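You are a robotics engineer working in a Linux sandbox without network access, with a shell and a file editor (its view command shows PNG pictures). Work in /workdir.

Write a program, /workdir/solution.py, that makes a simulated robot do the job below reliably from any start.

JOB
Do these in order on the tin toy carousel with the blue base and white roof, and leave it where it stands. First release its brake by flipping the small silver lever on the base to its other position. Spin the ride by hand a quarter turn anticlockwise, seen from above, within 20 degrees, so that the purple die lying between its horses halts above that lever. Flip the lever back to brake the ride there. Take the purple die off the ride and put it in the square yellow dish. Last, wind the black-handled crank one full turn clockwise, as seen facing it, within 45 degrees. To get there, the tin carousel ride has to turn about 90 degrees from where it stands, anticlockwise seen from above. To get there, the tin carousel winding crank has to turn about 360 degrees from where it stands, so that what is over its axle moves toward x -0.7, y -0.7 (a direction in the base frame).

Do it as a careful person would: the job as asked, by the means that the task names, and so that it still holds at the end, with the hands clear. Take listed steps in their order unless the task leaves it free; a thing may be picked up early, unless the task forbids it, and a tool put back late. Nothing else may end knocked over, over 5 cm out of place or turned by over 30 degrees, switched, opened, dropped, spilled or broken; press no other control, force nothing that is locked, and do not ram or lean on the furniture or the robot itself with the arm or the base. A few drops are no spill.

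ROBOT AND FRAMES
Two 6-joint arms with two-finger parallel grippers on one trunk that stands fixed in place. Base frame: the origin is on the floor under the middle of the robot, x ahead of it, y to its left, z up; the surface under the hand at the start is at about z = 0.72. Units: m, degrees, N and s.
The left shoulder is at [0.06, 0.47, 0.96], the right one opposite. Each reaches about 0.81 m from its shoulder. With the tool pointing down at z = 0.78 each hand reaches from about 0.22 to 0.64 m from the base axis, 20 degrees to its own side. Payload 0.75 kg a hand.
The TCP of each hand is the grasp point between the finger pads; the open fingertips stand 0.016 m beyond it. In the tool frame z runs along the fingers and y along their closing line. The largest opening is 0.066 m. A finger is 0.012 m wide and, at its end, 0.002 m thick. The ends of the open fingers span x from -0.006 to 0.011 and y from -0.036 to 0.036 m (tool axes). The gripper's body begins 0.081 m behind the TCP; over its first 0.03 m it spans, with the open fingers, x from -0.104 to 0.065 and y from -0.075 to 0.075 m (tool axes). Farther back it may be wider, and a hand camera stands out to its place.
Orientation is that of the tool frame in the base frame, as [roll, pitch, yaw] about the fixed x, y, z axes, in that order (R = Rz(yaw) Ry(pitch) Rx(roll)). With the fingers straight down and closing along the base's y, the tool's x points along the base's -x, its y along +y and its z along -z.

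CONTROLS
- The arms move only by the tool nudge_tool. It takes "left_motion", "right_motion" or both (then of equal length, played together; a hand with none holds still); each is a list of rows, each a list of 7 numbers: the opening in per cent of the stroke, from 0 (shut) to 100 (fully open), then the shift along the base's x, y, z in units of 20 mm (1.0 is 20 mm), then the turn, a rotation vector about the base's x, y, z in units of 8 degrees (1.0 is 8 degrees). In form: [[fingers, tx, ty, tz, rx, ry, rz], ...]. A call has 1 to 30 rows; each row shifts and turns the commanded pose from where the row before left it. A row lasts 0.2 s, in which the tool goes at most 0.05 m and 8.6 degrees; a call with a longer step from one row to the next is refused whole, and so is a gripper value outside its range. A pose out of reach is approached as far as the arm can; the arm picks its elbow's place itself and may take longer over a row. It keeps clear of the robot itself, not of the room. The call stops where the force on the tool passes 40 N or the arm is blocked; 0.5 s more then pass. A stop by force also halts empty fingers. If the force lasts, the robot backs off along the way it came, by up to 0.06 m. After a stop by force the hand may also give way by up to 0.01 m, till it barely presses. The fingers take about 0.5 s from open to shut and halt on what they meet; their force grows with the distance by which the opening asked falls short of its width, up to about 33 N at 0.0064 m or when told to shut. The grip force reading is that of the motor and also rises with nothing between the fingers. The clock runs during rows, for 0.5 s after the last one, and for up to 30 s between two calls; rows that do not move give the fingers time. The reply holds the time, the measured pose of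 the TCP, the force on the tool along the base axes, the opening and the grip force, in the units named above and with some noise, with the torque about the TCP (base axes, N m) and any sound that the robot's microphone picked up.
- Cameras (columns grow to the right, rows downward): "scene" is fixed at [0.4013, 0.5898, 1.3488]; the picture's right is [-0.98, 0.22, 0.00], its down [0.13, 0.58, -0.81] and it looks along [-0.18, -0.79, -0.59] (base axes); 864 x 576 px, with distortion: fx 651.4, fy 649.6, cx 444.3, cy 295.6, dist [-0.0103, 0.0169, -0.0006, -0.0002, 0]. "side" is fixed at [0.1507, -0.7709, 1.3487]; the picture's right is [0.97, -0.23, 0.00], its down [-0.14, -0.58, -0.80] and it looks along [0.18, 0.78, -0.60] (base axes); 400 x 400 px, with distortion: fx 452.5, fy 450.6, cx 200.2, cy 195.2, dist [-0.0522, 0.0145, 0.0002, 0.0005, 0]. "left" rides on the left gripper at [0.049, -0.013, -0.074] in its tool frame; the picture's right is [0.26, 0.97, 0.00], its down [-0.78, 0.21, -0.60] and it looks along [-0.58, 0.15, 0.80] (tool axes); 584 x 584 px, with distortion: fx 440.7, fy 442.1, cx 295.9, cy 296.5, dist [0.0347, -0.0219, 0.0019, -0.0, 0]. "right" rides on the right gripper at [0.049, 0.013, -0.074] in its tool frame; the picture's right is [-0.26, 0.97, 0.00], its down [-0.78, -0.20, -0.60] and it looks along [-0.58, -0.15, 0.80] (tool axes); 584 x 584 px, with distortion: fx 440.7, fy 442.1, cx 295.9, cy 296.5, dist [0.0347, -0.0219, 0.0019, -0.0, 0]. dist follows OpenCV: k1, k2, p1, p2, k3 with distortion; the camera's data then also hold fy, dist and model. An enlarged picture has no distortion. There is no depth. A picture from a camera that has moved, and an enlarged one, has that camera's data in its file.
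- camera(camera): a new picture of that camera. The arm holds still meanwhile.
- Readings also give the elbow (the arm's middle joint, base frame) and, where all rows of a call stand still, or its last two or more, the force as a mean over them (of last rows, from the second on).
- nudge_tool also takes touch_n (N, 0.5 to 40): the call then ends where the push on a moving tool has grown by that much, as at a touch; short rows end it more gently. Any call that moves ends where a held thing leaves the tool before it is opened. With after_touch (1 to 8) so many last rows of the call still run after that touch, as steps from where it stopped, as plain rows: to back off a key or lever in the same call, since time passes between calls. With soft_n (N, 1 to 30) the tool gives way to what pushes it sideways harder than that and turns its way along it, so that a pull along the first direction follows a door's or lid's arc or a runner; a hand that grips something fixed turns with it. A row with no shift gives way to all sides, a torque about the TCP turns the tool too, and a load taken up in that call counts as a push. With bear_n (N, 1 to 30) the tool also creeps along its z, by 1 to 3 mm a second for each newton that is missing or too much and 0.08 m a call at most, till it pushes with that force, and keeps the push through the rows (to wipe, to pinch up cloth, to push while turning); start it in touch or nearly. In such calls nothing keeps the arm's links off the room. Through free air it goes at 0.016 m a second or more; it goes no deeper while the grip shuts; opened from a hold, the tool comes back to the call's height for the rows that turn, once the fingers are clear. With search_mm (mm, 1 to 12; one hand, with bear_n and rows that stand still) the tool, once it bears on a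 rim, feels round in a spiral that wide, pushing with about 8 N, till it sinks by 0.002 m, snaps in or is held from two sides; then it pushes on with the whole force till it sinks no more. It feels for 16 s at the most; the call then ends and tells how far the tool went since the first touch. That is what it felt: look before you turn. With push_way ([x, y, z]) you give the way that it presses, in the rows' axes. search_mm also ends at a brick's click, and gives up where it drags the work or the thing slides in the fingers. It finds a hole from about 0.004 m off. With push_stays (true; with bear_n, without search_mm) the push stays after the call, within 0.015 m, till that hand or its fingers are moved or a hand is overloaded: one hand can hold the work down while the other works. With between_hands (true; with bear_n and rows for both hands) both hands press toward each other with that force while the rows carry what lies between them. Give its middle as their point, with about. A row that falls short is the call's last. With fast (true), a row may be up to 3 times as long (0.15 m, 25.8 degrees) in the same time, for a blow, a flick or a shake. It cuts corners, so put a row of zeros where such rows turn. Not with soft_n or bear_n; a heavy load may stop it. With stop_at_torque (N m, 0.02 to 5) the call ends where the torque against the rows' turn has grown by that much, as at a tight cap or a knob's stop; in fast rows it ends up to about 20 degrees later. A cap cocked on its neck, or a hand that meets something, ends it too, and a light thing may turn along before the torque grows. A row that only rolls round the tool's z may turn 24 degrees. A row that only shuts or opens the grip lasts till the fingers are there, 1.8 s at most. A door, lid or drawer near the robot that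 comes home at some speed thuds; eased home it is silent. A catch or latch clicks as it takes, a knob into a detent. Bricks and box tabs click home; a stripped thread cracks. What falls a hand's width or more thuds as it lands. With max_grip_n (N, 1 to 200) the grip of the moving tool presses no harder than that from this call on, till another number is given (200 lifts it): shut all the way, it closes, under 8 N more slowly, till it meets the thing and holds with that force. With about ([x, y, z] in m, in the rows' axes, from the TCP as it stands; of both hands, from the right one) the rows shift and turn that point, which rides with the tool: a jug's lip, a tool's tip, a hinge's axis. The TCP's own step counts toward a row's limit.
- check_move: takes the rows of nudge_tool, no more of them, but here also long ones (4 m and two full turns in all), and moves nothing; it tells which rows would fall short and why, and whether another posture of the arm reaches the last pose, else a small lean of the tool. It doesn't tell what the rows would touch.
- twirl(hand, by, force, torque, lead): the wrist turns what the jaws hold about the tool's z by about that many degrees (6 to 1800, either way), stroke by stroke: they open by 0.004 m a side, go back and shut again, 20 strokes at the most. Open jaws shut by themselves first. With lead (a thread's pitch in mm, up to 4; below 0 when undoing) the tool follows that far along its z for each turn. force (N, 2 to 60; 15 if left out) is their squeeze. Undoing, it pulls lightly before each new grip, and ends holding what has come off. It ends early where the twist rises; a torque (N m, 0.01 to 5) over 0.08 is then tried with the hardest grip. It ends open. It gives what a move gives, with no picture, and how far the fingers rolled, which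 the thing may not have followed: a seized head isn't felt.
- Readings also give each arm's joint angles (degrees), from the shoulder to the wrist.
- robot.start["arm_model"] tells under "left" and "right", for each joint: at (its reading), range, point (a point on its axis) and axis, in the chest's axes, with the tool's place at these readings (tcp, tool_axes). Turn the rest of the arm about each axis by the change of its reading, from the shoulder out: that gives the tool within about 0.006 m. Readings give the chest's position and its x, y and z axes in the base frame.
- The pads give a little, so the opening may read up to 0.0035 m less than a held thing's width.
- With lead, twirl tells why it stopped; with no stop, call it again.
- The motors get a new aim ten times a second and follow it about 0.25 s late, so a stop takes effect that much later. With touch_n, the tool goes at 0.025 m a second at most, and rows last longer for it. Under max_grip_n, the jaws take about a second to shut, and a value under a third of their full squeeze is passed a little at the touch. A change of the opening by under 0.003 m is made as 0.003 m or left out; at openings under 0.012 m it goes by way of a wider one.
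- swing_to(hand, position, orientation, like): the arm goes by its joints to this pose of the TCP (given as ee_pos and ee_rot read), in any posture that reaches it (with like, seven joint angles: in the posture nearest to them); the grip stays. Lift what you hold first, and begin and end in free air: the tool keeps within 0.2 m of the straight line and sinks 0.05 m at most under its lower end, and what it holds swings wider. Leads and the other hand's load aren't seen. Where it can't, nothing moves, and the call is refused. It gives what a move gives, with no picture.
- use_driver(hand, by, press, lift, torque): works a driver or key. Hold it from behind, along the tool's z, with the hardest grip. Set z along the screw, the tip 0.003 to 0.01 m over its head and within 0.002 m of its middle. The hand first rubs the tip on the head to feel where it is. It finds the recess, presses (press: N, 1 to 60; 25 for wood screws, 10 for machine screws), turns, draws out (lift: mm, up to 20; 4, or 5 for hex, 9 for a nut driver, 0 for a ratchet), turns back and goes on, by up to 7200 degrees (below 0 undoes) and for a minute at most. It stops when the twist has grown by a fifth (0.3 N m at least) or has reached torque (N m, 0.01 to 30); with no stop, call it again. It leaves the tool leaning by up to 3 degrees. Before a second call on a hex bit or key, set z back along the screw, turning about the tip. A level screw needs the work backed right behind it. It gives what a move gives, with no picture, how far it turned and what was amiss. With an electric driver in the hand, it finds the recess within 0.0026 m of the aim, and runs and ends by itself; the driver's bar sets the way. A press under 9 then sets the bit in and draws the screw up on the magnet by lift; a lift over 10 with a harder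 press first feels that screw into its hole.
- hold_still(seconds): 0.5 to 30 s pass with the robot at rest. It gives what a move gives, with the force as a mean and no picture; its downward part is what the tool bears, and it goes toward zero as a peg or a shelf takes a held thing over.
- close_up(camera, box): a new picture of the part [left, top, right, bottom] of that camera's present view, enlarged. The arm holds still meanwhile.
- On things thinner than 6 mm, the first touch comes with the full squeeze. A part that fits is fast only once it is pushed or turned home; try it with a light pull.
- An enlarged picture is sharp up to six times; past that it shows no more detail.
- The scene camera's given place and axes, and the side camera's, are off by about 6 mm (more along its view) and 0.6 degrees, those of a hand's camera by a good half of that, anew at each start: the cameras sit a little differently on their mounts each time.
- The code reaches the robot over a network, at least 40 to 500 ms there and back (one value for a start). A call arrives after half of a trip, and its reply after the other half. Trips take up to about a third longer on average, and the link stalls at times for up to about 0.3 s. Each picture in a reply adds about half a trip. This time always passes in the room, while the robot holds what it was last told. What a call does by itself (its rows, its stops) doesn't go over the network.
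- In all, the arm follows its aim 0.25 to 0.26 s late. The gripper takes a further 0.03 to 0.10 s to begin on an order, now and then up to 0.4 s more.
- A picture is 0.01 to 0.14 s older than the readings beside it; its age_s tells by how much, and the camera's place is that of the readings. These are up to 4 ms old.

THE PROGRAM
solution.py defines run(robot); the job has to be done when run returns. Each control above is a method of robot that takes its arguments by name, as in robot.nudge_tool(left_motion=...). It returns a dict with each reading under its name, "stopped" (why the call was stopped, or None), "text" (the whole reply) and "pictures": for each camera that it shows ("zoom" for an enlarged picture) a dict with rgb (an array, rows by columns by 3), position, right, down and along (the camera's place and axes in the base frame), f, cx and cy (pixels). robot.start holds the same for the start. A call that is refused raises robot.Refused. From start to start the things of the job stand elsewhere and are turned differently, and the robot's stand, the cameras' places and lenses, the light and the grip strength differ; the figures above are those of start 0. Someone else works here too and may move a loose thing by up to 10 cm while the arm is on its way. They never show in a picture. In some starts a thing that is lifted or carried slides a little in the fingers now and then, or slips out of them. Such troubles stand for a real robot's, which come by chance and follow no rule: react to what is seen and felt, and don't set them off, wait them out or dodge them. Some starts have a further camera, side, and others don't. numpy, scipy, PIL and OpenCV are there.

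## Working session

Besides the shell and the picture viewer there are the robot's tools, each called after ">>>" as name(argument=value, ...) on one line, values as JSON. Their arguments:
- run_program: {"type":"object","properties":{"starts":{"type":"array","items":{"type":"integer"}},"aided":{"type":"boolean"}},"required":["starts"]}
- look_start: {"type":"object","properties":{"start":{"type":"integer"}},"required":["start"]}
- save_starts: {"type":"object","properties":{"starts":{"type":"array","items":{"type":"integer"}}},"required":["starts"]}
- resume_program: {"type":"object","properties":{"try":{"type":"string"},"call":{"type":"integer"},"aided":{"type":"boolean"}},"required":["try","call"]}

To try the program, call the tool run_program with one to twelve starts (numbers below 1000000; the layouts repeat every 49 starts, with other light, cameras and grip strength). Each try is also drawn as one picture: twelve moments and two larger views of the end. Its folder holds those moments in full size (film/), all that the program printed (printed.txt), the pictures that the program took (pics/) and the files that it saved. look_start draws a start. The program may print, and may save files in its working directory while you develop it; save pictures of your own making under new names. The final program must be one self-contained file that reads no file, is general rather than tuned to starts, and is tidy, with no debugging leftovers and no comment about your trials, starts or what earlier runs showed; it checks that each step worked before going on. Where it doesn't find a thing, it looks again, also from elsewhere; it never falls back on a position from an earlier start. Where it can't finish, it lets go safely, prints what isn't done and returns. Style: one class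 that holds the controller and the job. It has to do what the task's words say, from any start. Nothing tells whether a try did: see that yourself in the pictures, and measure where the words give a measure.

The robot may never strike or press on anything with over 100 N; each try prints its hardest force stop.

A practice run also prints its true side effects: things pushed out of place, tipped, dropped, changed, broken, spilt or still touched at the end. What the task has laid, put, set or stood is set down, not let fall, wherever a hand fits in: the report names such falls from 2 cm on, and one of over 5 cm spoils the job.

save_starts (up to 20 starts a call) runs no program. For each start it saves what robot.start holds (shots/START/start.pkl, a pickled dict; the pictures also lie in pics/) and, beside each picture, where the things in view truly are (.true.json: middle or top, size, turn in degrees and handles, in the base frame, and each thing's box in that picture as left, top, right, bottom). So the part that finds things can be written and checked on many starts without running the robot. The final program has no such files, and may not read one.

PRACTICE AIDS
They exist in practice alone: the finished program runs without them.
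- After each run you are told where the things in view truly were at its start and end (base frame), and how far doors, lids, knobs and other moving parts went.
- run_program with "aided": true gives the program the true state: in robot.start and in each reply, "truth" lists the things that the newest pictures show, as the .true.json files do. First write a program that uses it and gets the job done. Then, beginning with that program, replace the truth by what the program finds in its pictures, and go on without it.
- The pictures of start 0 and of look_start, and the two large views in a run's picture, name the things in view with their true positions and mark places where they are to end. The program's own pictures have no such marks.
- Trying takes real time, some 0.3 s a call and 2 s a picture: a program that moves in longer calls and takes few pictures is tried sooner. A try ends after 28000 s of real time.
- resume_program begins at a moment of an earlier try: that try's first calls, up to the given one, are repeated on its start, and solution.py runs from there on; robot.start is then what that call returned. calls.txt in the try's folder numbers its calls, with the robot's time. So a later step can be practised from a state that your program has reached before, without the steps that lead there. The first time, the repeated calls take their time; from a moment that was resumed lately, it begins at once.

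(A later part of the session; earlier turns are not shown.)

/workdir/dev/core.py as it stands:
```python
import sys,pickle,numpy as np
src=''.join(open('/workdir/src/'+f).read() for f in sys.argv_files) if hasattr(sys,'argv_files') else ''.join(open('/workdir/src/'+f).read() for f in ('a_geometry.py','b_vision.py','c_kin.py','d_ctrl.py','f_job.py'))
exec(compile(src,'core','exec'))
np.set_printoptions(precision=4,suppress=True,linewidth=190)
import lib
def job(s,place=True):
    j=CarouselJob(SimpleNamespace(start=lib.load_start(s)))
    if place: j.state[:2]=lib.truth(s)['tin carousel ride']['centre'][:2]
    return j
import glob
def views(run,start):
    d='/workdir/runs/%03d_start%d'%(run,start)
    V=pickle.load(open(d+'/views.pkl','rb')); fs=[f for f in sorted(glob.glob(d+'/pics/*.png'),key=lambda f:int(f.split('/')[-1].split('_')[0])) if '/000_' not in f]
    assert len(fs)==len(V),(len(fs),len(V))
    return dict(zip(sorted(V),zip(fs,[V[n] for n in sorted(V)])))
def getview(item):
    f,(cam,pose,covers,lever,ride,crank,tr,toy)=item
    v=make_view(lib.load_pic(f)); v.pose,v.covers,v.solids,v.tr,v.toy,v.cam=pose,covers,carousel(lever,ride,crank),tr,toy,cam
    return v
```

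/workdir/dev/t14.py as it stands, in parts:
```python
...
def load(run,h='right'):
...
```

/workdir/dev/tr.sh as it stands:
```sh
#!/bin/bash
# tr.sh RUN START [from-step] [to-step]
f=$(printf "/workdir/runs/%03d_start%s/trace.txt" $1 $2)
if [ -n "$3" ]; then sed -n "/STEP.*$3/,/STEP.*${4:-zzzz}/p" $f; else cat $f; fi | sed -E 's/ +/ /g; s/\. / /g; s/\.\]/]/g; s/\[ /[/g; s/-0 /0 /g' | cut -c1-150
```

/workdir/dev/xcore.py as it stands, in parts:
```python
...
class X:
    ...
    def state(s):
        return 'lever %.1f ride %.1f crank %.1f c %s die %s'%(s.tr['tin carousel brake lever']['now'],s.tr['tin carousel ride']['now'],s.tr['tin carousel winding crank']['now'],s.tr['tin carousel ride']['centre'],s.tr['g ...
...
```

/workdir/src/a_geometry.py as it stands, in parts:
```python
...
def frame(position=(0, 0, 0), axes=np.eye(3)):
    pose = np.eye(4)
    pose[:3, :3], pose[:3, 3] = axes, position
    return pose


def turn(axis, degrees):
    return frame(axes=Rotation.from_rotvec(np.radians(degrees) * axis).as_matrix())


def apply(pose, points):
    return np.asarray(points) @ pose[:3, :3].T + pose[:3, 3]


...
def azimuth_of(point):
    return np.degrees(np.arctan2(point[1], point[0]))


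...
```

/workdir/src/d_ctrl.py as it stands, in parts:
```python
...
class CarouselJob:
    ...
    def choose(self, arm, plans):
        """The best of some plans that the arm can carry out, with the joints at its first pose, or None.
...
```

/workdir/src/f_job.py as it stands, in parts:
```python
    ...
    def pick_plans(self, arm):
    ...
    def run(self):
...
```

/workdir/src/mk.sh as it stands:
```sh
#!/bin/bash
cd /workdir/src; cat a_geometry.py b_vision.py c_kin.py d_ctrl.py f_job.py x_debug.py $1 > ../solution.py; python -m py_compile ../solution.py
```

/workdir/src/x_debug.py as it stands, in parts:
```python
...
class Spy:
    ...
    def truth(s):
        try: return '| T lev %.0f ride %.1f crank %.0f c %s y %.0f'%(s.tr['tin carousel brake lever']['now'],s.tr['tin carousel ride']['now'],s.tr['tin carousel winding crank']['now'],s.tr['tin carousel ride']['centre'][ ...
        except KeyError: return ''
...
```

```bash
cd /workdir/dev; ./tr.sh 48 48 | cut -c1-130; cat vv.py; N=$(ls ../runs/048_start48/v*.jpg | sed -E 's/.*v0*([0-9]+).jpg/\1/' | tail -10 | head -8| tr '\n' ' '); S=48 python vv.py 48 4 400 $N
```

```text
 overlap 3 False 321/470
 dish none 3
 overlap 4 True 357/390
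 dish 4 [-163.3 -296.2 0 ] T [-158 -301 12]
 plan r 103 0.0s [] merit 110.0 score 108.0 q [-19 22 102 27 95 -34]
 overlap 9 True 523/525
 dish 9 [-165.1 -297.4 0 ] T [-158 -301 12]
 plan r 30 0.0s [] merit 86.9 score 84.9 q [93 21 120 -80 77 -3]
 look 12 r m 0.90 h 269 jump [-3.8 -5 -5.4] 1.8 ride 86.5 crank 0 yaw -0.7 | T lev 0 ride 86.4 crank 0 c [0.521, -0.049] y 0
 parts lever -25 [1.83 0.44] ride 0.62/0.39 [9.3 0 -5.6 -0.4]
 look 13 r m 0.90 h 269 jump [0.1 -0.4 0 ] 0.1 ride 86.6 crank 0 yaw -0.8 | T lev 0 ride 86.4 crank 0 c [0.521, -0.049] y 0
 die none 13
 plan r 43 0.0s [] merit 110.0 score 108.1 q [18 6 131 -65 -27 -58]
 look 17 r m 0.81 h 284 jump [-3.2 -3.4 2.6] 0.7 ride 86.6 crank 0 yaw -0.5 | T lev 0 ride 86.4 crank 0 c [0.521, -0.049] y 0
 die 17 [-24.8 -48.5 122.8] yaw 40 sc 0.92 T [-25 -49 123] yaw 33
 die 18 [-25.4 -49 122.8] yaw 34 sc 0.80 T [-25 -49 123] yaw 33
 dish none 17
 plan r 65 0.0s [104.6206 19 4 2 10.7032 -0.1201] merit -10.3 score -12.0 q [11 45 74 72 84 61]
 plan l 65 0.1s None
 grip 21 r F [1 -2 -10] w 26.1 g 0
 look 26 r m 0.97 h 147 jump [1 0.6 -0.1] 0.2 ride 86.7 crank 0 yaw -0.5 | T lev 0 ride 86.4 crank 0 c [0.521, -0.049] y 0
 die 26 [-24.8 -49.3 122.8] yaw 34 sc 0.74 T [-25 -49 123] yaw 33
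 glide 26 30 r err [-0.4 0.3 -2.8] F [17 6 -9] w 26.1 g 0 | T lev 0 ride 86.4 crank 0 c [0.521, -0.049] y 0
 look 31 r m 0.93 h 141 jump [0.1 0 0.2] 0.1 ride 86.6 crank 0 yaw -0.5 | T lev 0 ride 86.4 crank 0 c [0.521, -0.049] y 0
 die 31 [-25.2 -49.2 122.8] yaw 33 sc 0.81 T [-25 -49 123] yaw 33
 glide 31 33 r err [-0.1 -0.5 -0.4] F [-20 -8 6] w 26.1 g 0 | T lev 0 ride 86.4 crank 0 c [0.521, -0.049] y 0
 look 34 r m 0.76 h 137 jump [-0.1 -0.1 -0.3] 0.1 ride 86.8 crank 0 yaw -0.5 | T lev 0 ride 86.4 crank 0 c [0.521, -0.049] y 0
 die 34 [-25.2 -49.2 122.8] yaw 34 sc 0.78 T [-25 -49 123] yaw 33
 glide 34 36 r err [0.3 -0.1 0 ] F [-20 -8 6] w 26.1 g 0 | T lev 0 ride 85.8 crank 0 c [0.521, -0.049] y 0
 grip 37 r F [-16 -6 6] w 17.1 g 24
 glide 37 39 r err [0 -0.1 1.8] F [22 7 -10] w 17.1 g 23 | T lev 0 ride 84.9 crank 0 c [0.521, -0.049] y 0
 carry 0 [100 55 0 17.5 2 ] hold [-4 -1 -9]
 overlap 43 False 155/220
 overlap 44 True 391/445
 dish 44 [-160.3 -302 0 ] T [-158 -301 12]
 overlap 45 True 334/367
 dish 45 [-162.2 -297.7 0 ] T [-158 -301 12]
 plan r 99 0.0s [] merit 32.2 score 30.7 q [63 10 116 -25 83 20]
 overlap 48 True 133/137
 dish 48 [-155.3 -303.3 0 ] T [-158 -301 12]
 carry 0 [-120 70 0.1 17.5 2 ] hold [0 -3 -9]
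 overlap 50 True 235/240
 grip 53 r F [-1 0 1] w 33.0 g 0
 plan r 100 0.0s [] merit 73.4 score 72.3 q [73 22 112 -47 85 -74]
 die 57 [-161.3 -308.4 12 ] yaw 58 sc 0.91 T [-163 -307 13] yaw 56
 die 58 [-161.9 -307.9 12 ] yaw 57 sc 0.83 T [-163 -307 13] yaw 56
 overlap 57 True 418/437
 dish 57 [-156.9 -302.4 0 ] T [-158 -301 12]
True
from lib import *
import sys,os
d=glob.glob(f'/workdir/runs/{int(sys.argv[1]):03d}_{os.environ.get("S","") and "start"+os.environ["S"] or "*"}')[0]
fs=sorted(glob.glob(d+'/**/v[0-9]*.jpg',recursive=True))
if len(sys.argv)>4: fs=[f for f in fs if int(f.split('/v')[-1][:3]) in map(int,sys.argv[4:])]
w=int(sys.argv[3]); ims=[cv2.imread(f) for f in fs]
ims=[cv2.resize(i,(w,w*i.shape[0]//i.shape[1]),interpolation=cv2.INTER_AREA) for i in ims]
cv2.imwrite('/workdir/dev/o.png',mont(ims,int(sys.argv[2])))
```

View /workdir/dev/o.png

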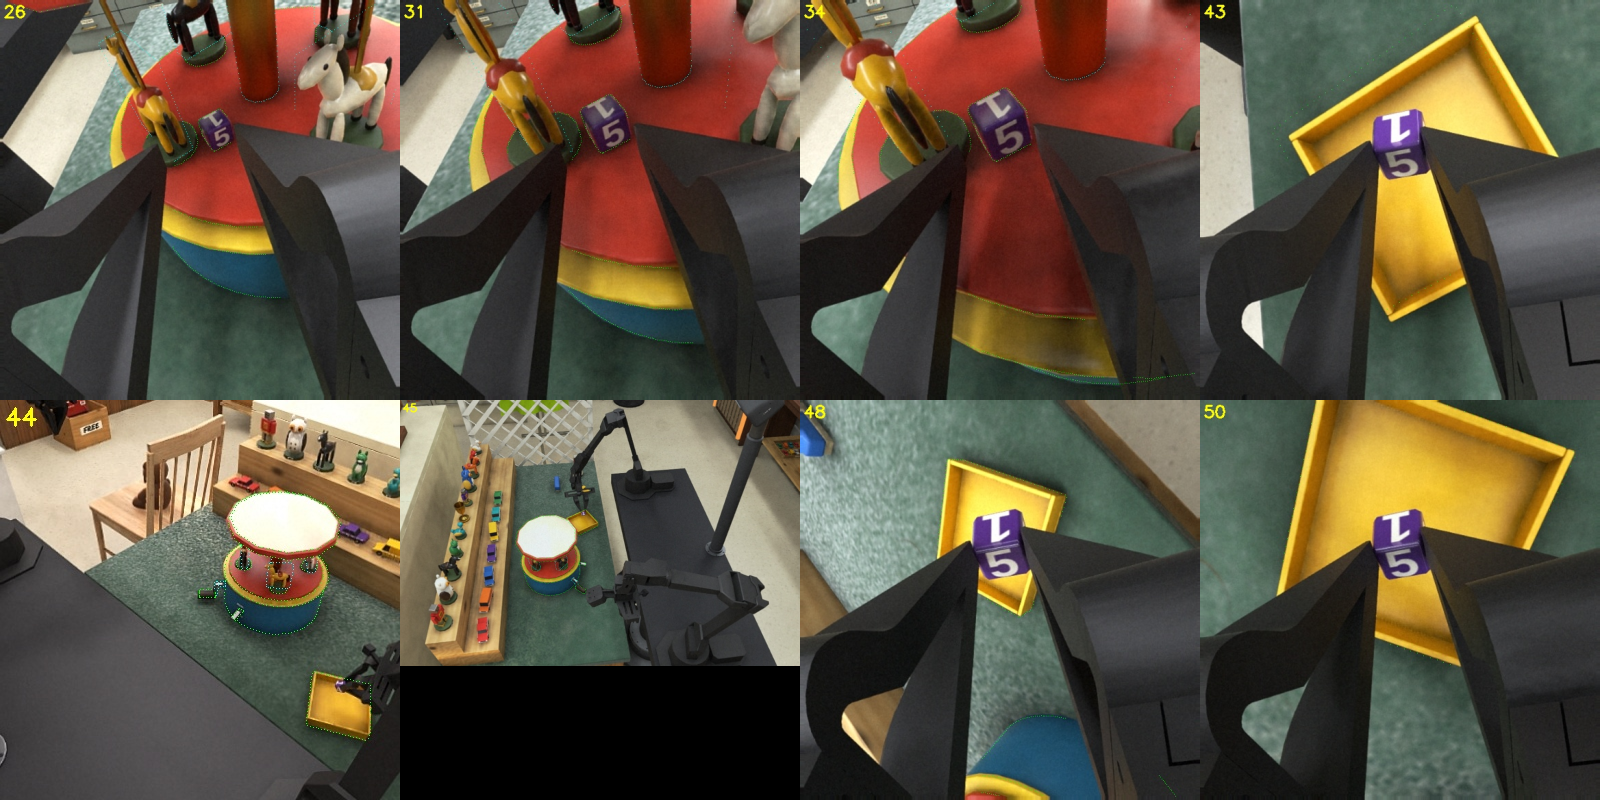

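```bash
cd /workdir/src; cat > e24.py <<'E'
def exp(j):
    j.set_lever=lambda goal: True
    j.turn_ride=j.keep_ride=j.wind_crank=lambda: True
    j.run()
E
./mk.sh e24.py
```

```text
(no output)
```

>>> run_program(starts=[540,515,546,10], aided=true)

```text
start 540: the program ran to its end; ended at 170 s after 88 calls; force stops 0; side effects: none; picture: runs/049_start540/film.png
truly, at the start (base frame, m): tin carousel brake lever middle [0.38, -0.049, 0.763], turned to -0.0 degrees (shut 0.0, open 50.0); tin carousel ride middle [0.52, -0.05, 0.95], turned to -0.0 degrees (shut 0.0, open 360.0); game die middle [0.512, 0.013, 0.843], turned -159.0 degrees; finished badge dish middle [0.455, -0.35, 0.732], turned -147.0 degrees; tin carousel winding crank middle [0.404, 0.066, 0.744], turned to 0.0 degrees (shut 0.0, open 360.0); tin carousel middle [0.52, -0.05, 0.773], turned -135.0 degrees
truly, at the end (base frame, m): tin carousel brake lever middle [0.38, -0.049, 0.763], turned to -0.0 degrees (shut 0.0, open 50.0); tin carousel ride middle [0.52, -0.05, 0.95], turned to -0.3 degrees (shut 0.0, open 360.0); game die middle [0.448, -0.362, 0.733], turned -180.0 degrees; finished badge dish middle [0.455, -0.35, 0.732], turned -147.0 degrees; tin carousel winding crank middle [0.404, 0.066, 0.744], turned to 0.0 degrees (shut 0.0, open 360.0); toy truck middle [0.33, -0.61, 0.733], turned -140.0 degrees
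truly, parts that move: tin carousel brake lever turns from 0 (shut) to 50 (open) degrees: -0 at the start, -0 to -0 on the way, -0 at the end; tin carousel ride turns from 0 (shut) to 360 (open) degrees: -0 at the start, -0.3 to -0 on the way, -0.3 at the end; tin carousel winding crank turns from 0 (shut) to 360 (open) degrees: 0 at the start, 0 to 0 on the way, 0 at the end
The job is done.
cpu 43

start 515: the program ran to its end; ended at 154 s after 89 calls; force stops 0; side effects: none; picture: runs/049_start515/film.png
truly, at the start (base frame, m): tin carousel brake lever middle [0.38, -0.099, 0.763], turned to -0.0 degrees (shut 0.0, open 50.0); tin carousel ride middle [0.52, -0.1, 0.95], turned to 0.0 degrees (shut 0.0, open 360.0); game die middle [0.501, -0.014, 0.843], turned 22.0 degrees; finished badge dish middle [0.527, -0.416, 0.732], turned -53.0 degrees; tin carousel winding crank middle [0.404, 0.016, 0.744], turned to -0.0 degrees (shut 0.0, open 360.0); tin carousel middle [0.52, -0.1, 0.773], turned -135.0 degrees
truly, at the end (base frame, m): tin carousel brake lever middle [0.38, -0.099, 0.763], turned to -0.0 degrees (shut 0.0, open 50.0); tin carousel ride middle [0.52, -0.1, 0.95], turned to 0.9 degrees (shut 0.0, open 360.0); game die middle [0.531, -0.406, 0.733], turned 21.0 degrees; finished badge dish middle [0.527, -0.416, 0.732], turned -53.0 degrees; tin carousel winding crank middle [0.404, 0.016, 0.744], turned to -0.0 degrees (shut 0.0, open 360.0)
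truly, parts that move: tin carousel brake lever turns from 0 (shut) to 50 (open) degrees: -0 at the start, -0 to -0 on the way, -0 at the end; tin carousel ride turns from 0 (shut) to 360 (open) degrees: 0 at the start, 0 to 0.9 on the way, 0.9 at the end; tin carousel winding crank turns from 0 (shut) to 360 (open) degrees: -0 at the start, -0 to -0 on the way, -0 at the end
The job is done.
cpu 27

start 546: the program ran to its end; ended at 233 s after 107 calls; force stops 0; side effects: none; picture: runs/049_start546/film.png
truly, at the start (base frame, m): tin carousel brake lever middle [0.38, -0.049, 0.763], turned to -0.0 degrees (shut 0.0, open 50.0); tin carousel ride middle [0.52, -0.05, 0.95], turned to 0.0 degrees (shut 0.0, open 360.0); game die middle [0.535, 0.021, 0.843], turned -35.0 degrees; finished badge dish middle [0.46, -0.346, 0.732], turned 20.0 degrees; tin carousel winding crank middle [0.404, 0.066, 0.744], turned to -0.0 degrees (shut 0.0, open 360.0); tin carousel middle [0.52, -0.05, 0.773], turned -135.0 degrees
truly, at the end (base frame, m): tin carousel brake lever middle [0.38, -0.049, 0.763], turned to -0.0 degrees (shut 0.0, open 50.0); tin carousel ride middle [0.52, -0.05, 0.95], turned to 1.5 degrees (shut 0.0, open 360.0); game die middle [0.466, -0.35, 0.733], turned 178.0 degrees; finished badge dish middle [0.46, -0.346, 0.732], turned 20.0 degrees; tin carousel winding crank middle [0.404, 0.066, 0.744], turned to -0.0 degrees (shut 0.0, open 360.0); toy truck middle [0.33, -0.61, 0.733], turned -140.0 degrees
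truly, parts that move: tin carousel brake lever turns from 0 (shut) to 50 (open) degrees: -0 at the start, -0 to -0 on the way, -0 at the end; tin carousel ride turns from 0 (shut) to 360 (open) degrees: 0 at the start, 0 to 1.5 on the way, 1.5 at the end; tin carousel winding crank turns from 0 (shut) to 360 (open) degrees: -0 at the start, -0 to -0 on the way, -0 at the end
Setback in putting the die in the dish: the die isn't where it was
The job is done.
cpu 76

start 10: the program ran to its end; ended at 271 s after 164 calls; force stops 0; side effects: none; picture: runs/049_start10/film.png
truly, at the start (base frame, m): tin carousel brake lever middle [0.43, -0.049, 0.763], turned to -0.0 degrees (shut 0.0, open 50.0); tin carousel ride middle [0.57, -0.05, 0.95], turned to -0.0 degrees (shut 0.0, open 360.0); game die middle [0.571, 0.017, 0.843], turned 131.0 degrees; finished badge dish middle [0.425, -0.432, 0.732], turned 100.0 degrees; tin carousel winding crank middle [0.454, 0.066, 0.744], turned to 0.0 degrees (shut 0.0, open 360.0)
truly, at the end (base frame, m): tin carousel brake lever middle [0.436, -0.069, 0.763], turned to -0.0 degrees (shut 0.0, open 50.0); tin carousel ride middle [0.576, -0.072, 0.95], turned to 13.0 degrees (shut 0.0, open 360.0); game die middle [0.597, -0.055, 0.843], turned 135.0 degrees; finished badge dish middle [0.425, -0.432, 0.732], turned 100.0 degrees; tin carousel winding crank middle [0.46, 0.045, 0.744], turned to 0.0 degrees (shut 0.0, open 360.0); toy truck middle [0.38, -0.61, 0.733], turned -140.0 degrees
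truly, parts that move: tin carousel brake lever turns from 0 (shut) to 50 (open) degrees: -0 at the start, -0 to -0 on the way, -0 at the end; tin carousel ride turns from 0 (shut) to 360 (open) degrees: -0 at the start, -3.8 to 15.9 on the way, 13 at the end; tin carousel winding crank turns from 0 (shut) to 360 (open) degrees: 0 at the start, 0 to 0 on the way, 0 at the end
Setback in putting the die in the dish: the die isn't where it was
Setback in putting the die in the dish: the die isn't in the fingers
Setback in putting the die in the dish: the die isn't in the fingers
Setback in putting the die in the dish: no hand gets at the die
Setback in putting the die in the dish: the die isn't in the fingers
Setback in putting the die in the dish: no hand gets at the die
Not done: putting the die in the dish, checking the ride, winding the crank, checking the ride again
cpu 64
```

```bash
cd /workdir/dev; ./tr.sh 49 10 putting | grep -vE "overlap|dish|parts" | cut -c1-135; echo; ./tr.sh 49 546 putting | grep -E "die|SETB" | cut -c1-100
```

```text
 plan r 108 0.0s [] merit 110.0 score 108.5 q [47 21 105 -47 76 -118]
 plan r 31 0.0s [] merit 93.1 score 91.6 q [85 22 119 -85 73 -5]
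 look 25 r m 0.92 h 306 jump [0.2 0 -0.3] 0.1 ride 0.2 crank -2 yaw -0.8 | T lev 0 ride -0.0 crank 0 c [0.57, -0.05] y 0
 look 26 r m 0.92 h 303 jump [-0.3 0.1 -0.1] 0.1 ride 0.2 crank -2 yaw -0.8 | T lev 0 ride -0.0 crank 0 c [0.57, -0.05] y 0
 die 26 [2.3 66.4 122.8] yaw 24 sc 0.37 T [1 67 123] yaw 42
 die 27 [-2.2 66.9 122.8] yaw 42 sc 0.49 T [1 67 123] yaw 42
 plan r 205 0.2s None
 plan l 205 0.0s [-77.8279 23 12 4.5 12.9872 3.1023] merit -1.7 score -3.8 q [23 40 82 86 50 66]
 grip 30 l F [12 0 6] w 32.0 g 0
 look 35 l m 0.99 h 216 jump [1.1 0.4 0.4] 0.6 ride 0.3 crank -2 yaw -0.7 | T lev 0 ride -0.0 crank 0 c [0.57, -0.05] y 0
 die 35 [0 66.8 122.8] yaw 42 sc 0.88 T [1 67 123] yaw 42
 glide 35 36 l err [-0.4 1.2 -2.7] F [-18 10 7] w 32.0 g 0 | T lev 0 ride 0.0 crank 0 c [0.57, -0.05] y 0
 look 37 l m 1.00 h 182 jump [0.8 0.2 -0.1] 0.2 ride 0.5 crank -2 yaw -0.7 | T lev 0 ride 0.0 crank 0 c [0.57, -0.05] y 0
 die 37 [-1.6 27.4 122.8] yaw 41 sc 0.96 T [-1 27 123] yaw 42
SETBACK 37 <run_path>.Unfinished: the die isn't where it was
 plan r 31 0.0s [] merit 90.1 score 87.2 q [80 17 105 116 -47 -19]
 look 47 r m 0.92 h 301 jump [-1.9 5.9 -1.7] 0.8 ride 0.7 crank -2 yaw -0.6 | T lev 0 ride 1.0 crank 0 c [0.57, -0.05] y 0
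 look 48 r m 0.93 h 302 jump [-0.1 -0.2 -0.2] 0.1 ride 0.8 crank -2 yaw -0.6 | T lev 0 ride 1.0 crank 0 c [0.57, -0.05] y 0
 die 48 [-7.1 25.4 122.8] yaw 1 sc 0.45 T [-2 27 123] yaw 43
 die 49 [0.1 24.7 122.8] yaw 84 sc 0.43 T [-2 27 123] yaw 43
 plan r 30 0.0s None
 plan l 30 0.1s [-86.1733 19 5 3 4.6154 -3.0799] merit -30.3 score -40.1 q [20 46 73 83 61 67]
 grip 53 l F [-3 -1 -4] w 65.9 g 0
 plan l 24 0.0s [] merit 102.0 score 100.1 q [74 15 102 -41 46 83]
 look 56 l m 0.88 h 322 jump [-0.9 -2.9 0 ] 0.1 ride 0.9 crank -2 yaw -0.7 | T lev 0 ride 1.0 crank 0 c [0.57, -0.05] y 0
 look 57 l m 0.90 h 327 jump [-0.2 -0.7 -0.1] 0.1 ride 0.9 crank -2 yaw -0.8 | T lev 0 ride 1.0 crank 0 c [0.57, -0.05] y 0
 grip 58 l F [-2 12 1] w 25.9 g 0
 look 62 l m 0.95 h 181 jump [-0.2 0.5 0.4] 0.1 ride 1.3 crank -2 yaw -0.8 | T lev 0 ride 1.0 crank 0 c [0.57, -0.05] y 0
 die 62 [-1.9 26.6 122.8] yaw 41 sc 0.92 T [-2 27 123] yaw 43
 glide 62 63 l err [0.6 -0.5 1 ] F [-22 12 6] w 25.9 g 0 | T lev 0 ride 1.0 crank 0 c [0.57, -0.05] y 0
 look 64 l m 0.99 h 139 jump [0.6 -0.1 -0.9] 0.0 ride 1.6 crank -2 yaw -0.8 | T lev 0 ride 1.0 crank 0 c [0.57, -0.05] y 0
 die 64 [-2.1 27.9 122.8] yaw 42 sc 0.91 T [-2 27 123] yaw 43
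 glide 64 65 l err [-0.2 0.9 -0.3] F [-23 14 6] w 25.9 g 0 | T lev 0 ride 1.0 crank 0 c [0.57, -0.05] y 0
 look 66 l m 0.90 h 64 jump [-0.1 0.3 0 ] 0.1 ride 1.4 crank -2 yaw -0.8 | T lev 0 ride 1.0 crank 0 c [0.57, -0.05] y 0
 die 66 [-2.2 27.9 122.8] yaw 43 sc 0.84 T [-2 27 123] yaw 43
 glide 66 67 l err [0 1.5 -1.2] F [-26 19 8] w 25.4 g 0 | T lev 0 ride 5.5 crank 0 c [0.57, -0.05] y 0
 grip 68 l F [-26 15 8] w 0.0 g 17
 grip 69 l F [-22 13 6] w 25.9 g 0
SETBACK 71 <run_path>.Unfinished: the die isn't in the fingers
 plan r 30 0.0s [] merit 94.5 score 92.9 q [73 8 111 -48 54 38]
 look 76 r m 0.92 h 297 jump [-0.4 4.9 -0.7] 0.1 ride 6.2 crank -2 yaw -0.7 | T lev 0 ride 6.7 crank 0 c [0.571, -0.058] y 0
 look 77 r m 0.93 h 298 jump [0.1 0.5 -0.3] 0.2 ride 6.6 crank -2 yaw -0.7 | T lev 0 ride 6.7 crank 0 c [0.571, -0.058] y 0
 die 77 [10.5 23.6 122.8] yaw 25 sc 0.51 T [11 24 123] yaw 31
 die 78 [10.1 27.2 122.8] yaw 18 sc 0.52 T [11 24 123] yaw 31
 plan r 19 0.0s None
 plan l 19 0.0s [-77.3755 19 4 2 6.27 -4.3843] merit -59.1 score -65.0 q [23 41 83 92 51 61]
 grip 80 l F [12 -4 8] w 65.9 g 0
 plan l 24 0.0s [] merit 103.6 score 101.1 q [75 11 123 -76 31 111]
 look 83 l m 0.79 h 287 jump [-0.9 0.9 0.5] 0.1 ride 6.5 crank -2 yaw -0.9 | T lev 0 ride 6.7 crank 0 c [0.571, -0.058] y 0
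 look 84 l m 0.79 h 287 jump [-0.5 -0.3 -0.1] 0.1 ride 6.5 crank -2 yaw -0.9 | T lev 0 ride 6.7 crank 0 c [0.571, -0.058] y 0
 grip 85 l F [0 -2 6] w 22.7 g 0
 look 90 l m 0.98 h 173 jump [0.6 0.9 0.3] 0.2 ride 6.9 crank -2 yaw -0.9 | T lev 0 ride 6.7 crank 0 c [0.571, -0.058] y 0
 die 90 [10.3 23.7 122.8] yaw 30 sc 0.85 T [11 24 123] yaw 31
 glide 90 91 l err [0.7 -0.4 0 ] F [-20 12 7] w 22.7 g 0 | T lev 0 ride 6.7 crank 0 c [0.571, -0.058] y 0
 look 92 l m 0.96 h 137 jump [0.7 -0.3 -0.3] 0.1 ride 7.1 crank -2 yaw -0.9 | T lev 0 ride 6.7 crank 0 c [0.571, -0.058] y 0
 die 92 [10.9 24.3 122.8] yaw 28 sc 0.83 T [11 24 123] yaw 31
 glide 92 93 l err [-0.5 -0.1 -0.3] F [-21 14 6] w 22.7 g 0 | T lev 0 ride 6.7 crank 0 c [0.571, -0.058] y 0
 look 94 l m 0.83 h 45 jump [0.3 0.1 -0.1] 0.2 ride 7.3 crank -2 yaw -0.9 | T lev 0 ride 6.7 crank 0 c [0.571, -0.058] y 0
 die 94 [11.2 25 122.8] yaw 31 sc 0.81 T [11 24 123] yaw 31
 glide 94 96 l err [3.9 3.4 0.2] F [-24 20 9] w 21.1 g 0 | T lev 0 ride 1.7 crank 0 c [0.571, -0.058] y 0
 grip 97 l F [-13 8 6] w 0.0 g 19
 grip 98 l F [-1 3 3] w 20.3 g 0
SETBACK 100 <run_path>.Unfinished: the die isn't in the fingers
 plan r 31 0.0s [] merit 98.5 score 96.6 q [84 25 100 -55 68 65]
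 look 107 r m 0.82 h 253 jump [0.8 0.9 -0.1] 0.3 ride 7.0 crank -2 yaw -1.1 | T lev 0 ride 6.0 crank 0 c [0.571, -0.059] y 0
 look 108 r m 0.81 h 248 jump [-0.2 0.5 0.1] 0.1 ride 6.9 crank -2 yaw -1.1 | T lev 0 ride 6.0 crank 0 c [0.571, -0.059] y 0
 die none 108
 plan r 43 0.0s [] merit 123.9 score 121.7 q [-1 41 95 88 83 3]
 look 113 r m 0.84 h 254 jump [-1.2 -0.2 -0.3] 0.2 ride 6.8 crank -2 yaw -1.0 | T lev 0 ride 6.0 crank 0 c [0.571, -0.059] y 0
 die 113 [30.9 14.3 122.8] yaw 56 sc 0.40 T [21 16 123] yaw 41
 die 114 [20.6 15.4 122.8] yaw 46 sc 0.56 T [21 16 123] yaw 41
 plan r 0 0.0s None
 plan l 0 0.0s None
SETBACK 116 <run_path>.Unfinished: no hand gets at the die
 plan r 31 0.0s [] merit 111.9 score 110.1 q [87 35 94 -71 88 -14]
 look 119 r m 0.95 h 317 jump [-0.4 0.4 -0.3] 0.1 ride 6.7 crank -2 yaw -0.9 | T lev 0 ride 6.0 crank 0 c [0.571, -0.059] y 0
 look 120 r m 0.95 h 312 jump [-0.2 0.1 -0.5] 0.1 ride 6.7 crank -2 yaw -0.9 | T lev 0 ride 6.0 crank 0 c [0.571, -0.059] y 0
 die 120 [16.1 26.5 122.8] yaw 17 sc 0.44 T [21 16 123] yaw 41
 die 121 [12.8 25.2 122.8] yaw 5 sc 0.38 T [21 16 123] yaw 41
 plan r 7 0.0s None
 plan l 7 0.0s [-71.3402 19 4 2 3.2859 -5.6488] merit -109.2 score -113.9 q [26 38 89 101 44 56]
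 grip 124 l F [-2 0 -3] w 65.9 g 0
 plan l 24 0.0s [] merit 103.0 score 100.1 q [84 25 110 83 -53 53]
 look 128 l m 0.96 h 283 jump [-1.3 0.6 -0.5] 0.3 ride 6.6 crank -2 yaw -1.0 | T lev 0 ride 6.0 crank 0 c [0.571, -0.059] y 0
 look 129 l m 0.96 h 277 jump [0.1 0.8 -0.9] 0.3 ride 6.6 crank -2 yaw -1.1 | T lev 0 ride 6.0 crank 0 c [0.571, -0.059] y 0
 grip 130 l F [1 4 5] w 24.6 g 0
 look 134 l m 0.93 h 186 jump [1.1 -0.2 1.2] 0.3 ride 6.5 crank -2 yaw -1.0 | T lev 0 ride 6.0 crank 0 c [0.571, -0.059] y 0
 die 134 [20.1 16.1 122.8] yaw 40 sc 0.88 T [21 16 123] yaw 41
 glide 134 135 l err [-1.2 -1.6 0.9] F [-17 11 6] w 24.6 g 0 | T lev 0 ride 6.0 crank 0 c [0.571, -0.059] y 0
 look 136 l m 0.98 h 103 jump [1 -0.2 -0.2] 0.2 ride 6.6 crank -2 yaw -1.0 | T lev 0 ride 6.0 crank 0 c [0.571, -0.059] y 0
 die 136 [20.5 16.7 122.8] yaw 40 sc 0.83 T [21 16 123] yaw 41
 glide 136 140 l err [2.7 2.8 -0.1] F [-9 9 8] w 22.2 g 0 | T lev 0 ride 2.4 crank 0 c [0.571, -0.06] y 0
 look 141 l m 0.90 h 61 jump [0.7 0.8 -0.3] 0.2 ride 4.2 crank -2 yaw -1.1 | T lev 0 ride 2.4 crank 0 c [0.571, -0.06] y 0
 die 141 [22.2 15.7 122.8] yaw 35 sc 0.70 T [22 15 123] yaw 37
 glide 141 143 l err [4.4 6.1 -0.2] F [26 -12 -10] w 21.4 g 0 | T lev 0 ride 0.6 crank 0 c [0.576, -0.072] y 0
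 grip 144 l F [9 -6 -8] w 0.0 g 19
 grip 145 l F [3 -3 -7] w 19.5 g 0
SETBACK 147 <run_path>.Unfinished: the die isn't in the fingers
 plan r 31 0.0s [] merit 109.8 score 107.9 q [85 21 121 -85 73 -4]
 look 154 r m 0.93 h 302 jump [-4.1 11.4 -0.1] 0.1 ride 12.1 crank -2 yaw -1.0 | T lev 0 ride 13.0 crank 0 c [0.576, -0.072] y 0
 look 155 r m 0.92 h 297 jump [-0.1 0.4 -0.8] 0.9 ride 12.6 crank -2 yaw -1.1 | T lev 0 ride 13.0 crank 0 c [0.576, -0.072] y 0
 die none 155
 plan r 43 0.0s [] merit 138.0 score 135.6 q [6 22 125 -59 -55 -114]
 look 160 r m 0.86 h 294 jump [-0.3 1.1 -1.1] 0.1 ride 12.8 crank -2 yaw -1.0 | T lev 0 ride 13.0 crank 0 c [0.576, -0.072] y 0
 die 160 [30.3 14.7 122.8] yaw 66 sc 0.43 T [21 17 123] yaw 46
 die 161 [21.4 19.8 122.8] yaw 20 sc 0.43 T [21 17 123] yaw 46
 plan r 0 0.0s None
 plan l 0 0.0s None
SETBACK 164 <run_path>.Unfinished: no hand gets at the die

STEP 13 putting the die in the dish
 die 23 [14.1 69.3 122.8] yaw 33 sc 0.54 T [15 71 123] yaw 56
 die 24 [14 70.5 122.8] yaw 37 sc 0.59 T [15 71 123] yaw 56
 die 31 [14.7 70.5 122.8] yaw 55 sc 0.90 T [15 71 123] yaw 56
 die 36 [14.6 71 122.8] yaw 55 sc 0.96 T [15 71 123] yaw 56
 die 38 [14.7 71.1 122.8] yaw 55 sc 0.97 T [15 71 123] yaw 56
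 die 54 [-214.4 67.7 9 ] yaw 82 sc 0.92 T [-211 67 9] yaw 82
 die 55 [-214.7 67.9 9 ] yaw 81 sc 0.85 T [-211 67 9] yaw 82
 die 62 [-216 67.9 9 ] yaw 82 sc 0.96 T [-211 67 9] yaw 82
 die none 65
SETBACK 65 <run_path>.Unfinished: the die isn't where it was
STEP 67 putting the die in the dish
 die 70 [-261.7 41.8 9 ] yaw 82 sc 0.87 T [-259 46 9] yaw 82
 die 71 [-262.1 41.6 9 ] yaw 82 sc 0.74 T [-259 46 9] yaw 82
 die 84 [-262.4 45.6 9 ] yaw 82 sc 0.89 T [-259 46 9] yaw 82
 die 86 [-262.1 45.2 9 ] yaw 82 sc 0.88 T [-259 46 9] yaw 82
 die 90 [-261.7 45.1 9 ] yaw 80 sc 0.85 T [-259 46 9] yaw 82
 die 105 [-50.1 -287.9 12 ] yaw 86 sc 0.91 T [-54 -300 13] yaw 89
 die 106 [-49.6 -288.4 12 ] yaw 87 sc 0.93 T [-54 -300 13] yaw 89
```

```bash
cd /workdir; grep -H "Setback" runs/0[2-4]*/printed.txt | sed -E 's#runs/##; s#/printed.txt:Setback in##' | awk -F: '{c[$0]++} END{for(k in c) print k, c[k]}' | sort | cut -c1-120; cd dev; cat > t78.py <<'E'
from core import *
import re
n=0
for f in sorted(glob.glob('/workdir/runs/*/log.pkl')):
    L=pickle.load(open(f,'rb')); tr={}; last=None; ev=[]; lastd=None; picked=False
    for i,(k,kw,r) in enumerate(L):
        for t in r.get('truth',[]): tr[t['name']]=t
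        names=[t['name'] for t in r.get('truth',[])]
        if 'game die' in names and 'tin carousel ride' in names:
            c=np.array(tr['tin carousel ride']['centre']); p=np.array(tr['game die']['centre'])
            q=apply(turn(Z,-tr['tin carousel ride']['now']),p-c)
            if abs(p[2]-0.843)>0.002: picked=True
            if last is not None and not picked and np.linalg.norm(q-last)>0.015: ev.append(('die',i+1,(last[:2]*1e3).round(),(q[:2]*1e3).round()))
            last=q
        if 'finished badge dish' in names:
            p=np.array(tr['finished badge dish']['centre'])
            if lastd is not None and np.linalg.norm(p-lastd)>0.015: ev.append(('dish',i+1,((p-lastd)*1e3).round()))
            lastd=p
    n+=picked
    if ev: print(f.split('/')[3],ev)
print(n)
E
python t78.py
```

```text
021_start0 putting the die in the dish: there is no clear way for the right arm 2
021_start17 putting the die in the dish: no hand gets at the die 6
021_start5 putting the die in the dish: it found no way there; nothing moved 3
021_start5 putting the die in the dish: the dish isn't under the hand 1
021_start5 winding the crank: the lever or the crank isn't to be seen 6
022_start17 putting the die in the dish: no hand gets at the die 3
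022_start17 putting the die in the dish: the die isn't in the fingers 2
022_start17 putting the die in the dish: the right hand is held back 1
022_start5 releasing the brake: the carousel isn't where it was 1
026_start14 releasing the brake: the carousel isn't where it was 2
026_start19 releasing the brake: the carousel isn't where it was 6
026_start30 releasing the brake: the carousel isn't where it was 6
026_start37 releasing the brake: the carousel isn't where it was 6
030_start119 braking the ride: the carousel isn't where it was 1
030_start119 putting the die in the dish: the die isn't where it was 1
030_start120 braking the ride: the carousel isn't where it was 1
030_start120 putting the die in the dish: the die has slipped out 1
030_start120 putting the die in the dish: the die isn't where it was 1
030_start121 braking the ride: the carousel isn't where it was 1
030_start121 putting the die in the dish: the die has slipped out 1
030_start121 putting the die in the dish: the die isn't where it was 1
030_start123 braking the ride: the carousel isn't where it was 1
030_start123 putting the die in the dish: the die has slipped out 1
030_start123 putting the die in the dish: the die isn't where it was 1
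030_start126 braking the ride: the carousel isn't where it was 1
030_start126 putting the die in the dish: the die isn't in the fingers 1
030_start126 putting the die in the dish: the die isn't to be seen 4
030_start126 putting the die in the dish: the die isn't where it was 1
030_start129 braking the ride: the carousel isn't where it was 1
030_start129 putting the die in the dish: the die isn't where it was 1
031_start164 putting the die in the dish: the die isn't in the fingers 1
038_start201 putting the die in the dish: the die isn't where it was 1
038_start232 releasing the brake: the lever isn't to be seen 2
038_start233 finding the carousel: the crank isn't to be seen 1
039_start232 winding the crank: the left arm can't reach 1
041_start39 winding the crank: the right hand is held back 1
041_start40 putting the die in the dish: the right hand is held back 1
041_start48 putting the die in the dish: the die isn't to be seen 1
042_start39 winding the crank: the right hand is held back 1
042_start47 winding the crank: the handle isn't in the fingers 1
049_start10 putting the die in the dish: no hand gets at the die 2
049_start10 putting the die in the dish: the die isn't in the fingers 3
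049_start10 putting the die in the dish: the die isn't where it was 1
049_start546 putting the die in the dish: the die isn't where it was 1Traceback (most recent call last):
  File "/workdir/dev/t78.py", line 6, in <module>
    for i,(k,kw,r) in enumerate(L):
          ^^^^^^^^
ValueError: too many values to unpack (expected 3)
```

```bash
cd /workdir/dev; sed -i "s#glob.glob('/workdir/runs/\*/log.pkl')#glob.glob('/workdir/runs/0[2-4]*/log.pkl')#" t78.py; python t78.py; ./tr.sh 38 201 putting checking | grep -E "die|SETB" | cut -c1-100; ./tr.sh 31 164 putting checking | grep -E "die|SETB|plan" | cut -c1-100; python - <<'E'
from core import *
P=[]
for s in range(49):
    T=lib.truth(s); p=np.array(T['game die']['centre'])-T['tin carousel ride']['centre']; P.append((np.hypot(*p[:2])*1e3,azimuth_of(p),T['game die']['yaw']%90,s))
print(np.array(sorted(P)).round()[:14].T)
E
```

```text
022_start17 [('die', 188, array([-18.,  14.]), array([-25.,  -0.]))]
049_start10 [('die', 36, array([ 1., 67.]), array([-1., 27.]))]
56
STEP 93 putting the die in the dish
 die 102 [-51.4 -18.8 122.8] yaw 1 sc 0.70 
 die 103 [-52.2 -19.3 122.8] yaw 88 sc 0.69 
 die 110 [-51.6 -19.6 122.8] yaw 82 sc 0.87 
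 die 112 [-51.7 -19.6 122.8] yaw 81 sc 0.80 
 die 116 [-51.7 -19.8 122.8] yaw 80 sc 0.77 
 die 132 [-149.9 -181.6 9 ] yaw 70 sc 0.92 
 die 133 [-150.2 -181.5 9 ] yaw 69 sc 0.86 
 die 139 [-149.2 -164.9 9 ] yaw 69 sc 0.95 
SETBACK 139 <run_path>.Unfinished: the die isn't where it was
STEP 140 putting the die in the dish
 die 143 [-139.9 -101.7 9 ] yaw 69 sc 0.93 
 die 144 [-140.2 -102.1 9 ] yaw 69 sc 0.96 
 die 154 [-143.8 -105.2 9 ] yaw 67 sc 0.84 
 die 156 [-144.1 -105 9 ] yaw 68 sc 0.89 
 die 158 [-144 -105.4 9 ] yaw 68 sc 0.89 
 die 174 [-114.4 -372.8 12 ] yaw 83 sc 0.92 
 die 175 [-115 -372.3 12 ] yaw 85 sc 0.92 
STEP 87 putting the die in the dish
 plan r 107 0.0s [] merit 110.0 score 108.7 q [57 27 95 -42 84 -116]
 plan r 30 0.0s [] merit 93.0 score 91.7 q [92 36 92 -78 80 -17]
 die 96 [-24.4 -9.9 122.8] yaw 35 sc 0.92 T [-24 -9 123] yaw 36
 die 97 [-25.4 -10 122.8] yaw 34 sc 0.78 T [-24 -9 123] yaw 36
 plan r 13 0.1s None
 plan l 13 0.0s [-9.1021 19 4 2 6.0817 -2.4096] merit -25.5 score -27.7 q [70 27 110 -98 56 -46]
 die 104 [-24 -10.7 122.8] yaw 35 sc 0.86 T [-24 -9 123] yaw 36
 die 108 [-24.2 -10.9 122.8] yaw 36 sc 0.83 T [-24 -9 123] yaw 36
 die 110 [-24.9 -11.3 122.8] yaw 37 sc 0.79 T [-24 -9 123] yaw 36
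 plan l 0 0.0s None
 plan r 87 0.0s [] merit 110.0 score 109.0 q [11 23 101 43 81 -14]
 die none 128
 plan r 30 0.0s [] merit 92.8 score 91.3 q [92 36 92 -78 79 -17]
 die none 133
 die 134 [-152.5 -205.6 9 ] yaw 0 sc 0.54 T [-151 -183 9] yaw 14
 die none 135
 plan r 90 0.0s [] merit 110.0 score 108.4 q [9 21 105 42 80 -16]
 die none 139
 plan r 99 0.0s [] merit 110.0 score 108.3 q [50 22 90 -36 75 -122]
 die none 142
 plan r 99 0.0s [] merit 110.0 score 108.2 q [24 18 110 50 70 -9]
 die none 145
 plan r 67 0.0s [] merit 110.0 score 108.7 q [22 15 102 23 32 93]
 die none 148
 plan r 109 0.0s [] merit 110.0 score 108.4 q [-22 -32 151 41 53 41]
 die none 150
 plan l 99 0.0s [] merit 76.7 score 74.7 q [73 43 60 -28 112 -49]
 die none 154
 plan l 80 0.0s [] merit 76.7 score 73.5 q [-14 0 146 95 46 6]
 die none 159
 plan l 30 0.0s [] merit 91.2 score 89.3 q [84 0 136 109 -42 -61]
 die 164 [-150.2 -185.1 9 ] yaw 11 sc 0.61 T [-151 -183 9] yaw 13
 die 165 [-149.9 -184.2 9 ] yaw 13 sc 0.63 T [-151 -183 9] yaw 13
 plan r 52 0.0s [102.5272 80 13 9 52.0203 5.8452] merit 1.5 score -0.3 q [42 29 99 12 48 112]
 plan l 52 0.1s [-77.4728 65 13 9 4.7525 4.4164] merit -0.3 score -16.3 q [59 53 58 11 46 155]
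 die 172 [-150.4 -188.2 9 ] yaw 8 sc 0.49 T [-151 -183 9] yaw 13
 die none 174
 die none 177
SETBACK 182 <run_path>.Unfinished: the die isn't in the fingers
STEP 182 putting the die in the dish
 plan r 89 0.0s [] merit 72.2 score 70.5 q [64 -11 159 36 -29 124]
 die none 185
 plan r 30 0.0s [] merit 96.1 score 92.6 q [92 35 93 -78 79 -16]
 die none 192
 die 193 [-111.3 -237.4 9 ] yaw 41 sc 0.65 T [-110 -215 9] yaw 16
 die none 194
 plan r 86 0.0s [] merit 112.8 score 111.2 q [16 25 87 30 87 5]
 die none 197
 plan r 99 0.0s [] merit 112.7 score 111.0 q [21 -15 139 29 26 85]
 die 200 [-105.7 -218.3 9 ] yaw 17 sc 0.52 T [-110 -215 9] yaw 16
 die 201 [-108 -221.9 9 ] yaw 19 sc 0.46 T [-110 -215 9] yaw 16
 plan r 62 0.0s [-161.342 80 13 9 30.2373 5.8452] merit 1.7 score 0.5 q [39 42 74 4 74 19]
 plan l 62 0.1s None
 die 206 [-105.9 -220.7 9 ] yaw 14 sc 0.54 T [-110 -215 9] yaw 16
 die 208 [-105.1 -220.5 9 ] yaw 13 sc 0.52 T [-110 -215 9] yaw 16
 die 210 [-105 -220.3 9 ] yaw 13 sc 0.50 T [-110 -215 9] yaw 16
 plan r 107 0.0s [] merit 71.2 score 70.0 q [-19 -4 132 47 66 29]
 die 224 [-128.3 -400.1 12 ] yaw 7 sc 0.84 T [-131 -393 13] yaw 8
 die 225 [-128.4 -401.2 12 ] yaw 9 sc 0.73 T [-131 -393 13] yaw 8
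[[ 26.  29.  32.  34.  37.  38.  38.  39.  40.  42.  44.  44.  44.  46.]
 [113.  88.  94. 120.  93.  90.  90.  66.  65. 104.  94.  77.  76.  67.]
 [ 35.  89.  40.  48.   1.  11.   1.  85.  17.   1.  55.   3.  89.  72.]
 [ 17.  43.  30.  37.   6.   2.  26.  41.  19.  40.  24.  27.  20.  39.]]
```

```bash
cd /workdir/dev; cat > t79.py <<'E'
from core import *
from multiprocessing import Pool
def one(s):
    j=job(s); T=lib.truth(s); p=np.array(T['game die']['centre'])-T['tin carousel ride']['centre']
    for a in j.arms.values(): a.joints=j.PARK
    out=[]
    for ride in (88,):
        j.state[j.RIDE]=ride; j.die=turn(Z,ride)@frame((*p[:2],0.1228))@turn(Z,T['game die']['yaw'])
        plans=j.pick_plans(j.right)
        for a in (j.right,j.left):
            b=j.choose(a,plans); out.append(None if b is None else (np.round(b.name,1).tolist(),round(b.merit*1e3,1)))
    return max(p.merit for p in plans) if plans else -1,s,round(np.hypot(*p[:2])*1e3),out
with Pool(2) as p: A=p.map(one,range(49))
for a in sorted(A)[:16]: print(a[1:])
E
OMP_NUM_THREADS=1 python t79.py | sed 's/np.float64//g'
```

```text
(39, 46, [([16.0, 19.0, 8.0, 3.5, 4.8, -3.9], (-46.0)), ([16.0, 19.0, 8.0, 3.5, 4.8, -3.9], (-46.0))])
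(41, 39, [([7.0, 19.0, 4.0, 2.0, 8.4, -3.3], (-34.5)), ([4.0, 19.0, 4.0, 2.0, 9.3, -4.8], (-69.3))])
(19, 40, [([7.0, 19.0, 4.0, 2.0, 8.7, -3.2], (-33.0)), ([7.0, 19.0, 4.0, 2.0, 8.7, -3.2], (-33.0))])
(17, 26, [None, ([-11.0, 19.0, 4.0, 2.0, 5.0, -2.8], (-30.3))])
(37, 34, [None, ([-20.0, 19.0, 4.0, 2.0, 7.4, -2.0], (-20.5))])
(43, 29, [([-8.0, 19.0, 4.0, 2.0, 6.7, -1.6], (-17.4)), ([-8.0, 19.0, 4.0, 2.0, 6.7, -1.6], (-17.4))])
(30, 32, [([-5.0, 19.0, 5.0, 3.0, 9.1, -0.8], (-12.5)), ([-5.0, 19.0, 5.0, 3.0, 9.1, -0.8], (-12.5))])
(14, 50, [([10.0, 19.0, 4.0, 2.0, 11.2, 0.4], (-8.9)), ([10.0, 19.0, 4.0, 2.0, 11.2, 0.4], (-8.9))])
(35, 63, [([7.0, 19.0, 4.0, 2.0, 15.6, 2.4], (-6.0)), ([1.0, 19.0, 4.0, 2.0, 17.0, 1.1], (-7.5))])
(20, 44, [([4.0, 19.0, 5.0, 3.0, 10.9, 1.3], (-5.1)), ([4.0, 19.0, 5.0, 3.0, 10.9, 1.3], (-5.1))])
(26, 38, [([-8.0, 19.0, 5.0, 3.0, 9.9, 1.3], (-5.1)), ([-8.0, 19.0, 4.0, 2.0, 9.7, 2.6], (-5.2))])
(2, 38, [([-2.0, 19.0, 8.0, 3.5, 10.4, 0.9], (-5.0)), ([-2.0, 19.0, 8.0, 3.5, 10.4, 0.9], (-5.0))])
(6, 37, [([-2.0, 19.0, 12.0, 4.5, 9.3, 0.3], (-4.7)), ([-8.0, 19.0, 5.0, 3.0, 9.9, 1.2], (-5.2))])
(0, 49, [([1.0, 19.0, 8.0, 3.5, 13.4, 1.9], (-4.4)), ([1.0, 19.0, 8.0, 3.5, 13.4, 1.9], (-4.4))])
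(48, 47, [([-2.0, 19.0, 5.0, 3.0, 12.6, 3.3], (-4.1)), ([-8.0, 19.0, 5.0, 3.0, 12.6, 2.3], (-5.0))])
(27, 44, [([1.0, 19.0, 5.0, 3.0, 11.5, 1.9], (-3.9)), ([1.0, 19.0, 5.0, 3.0, 11.5, 1.9], (-3.9))])
```

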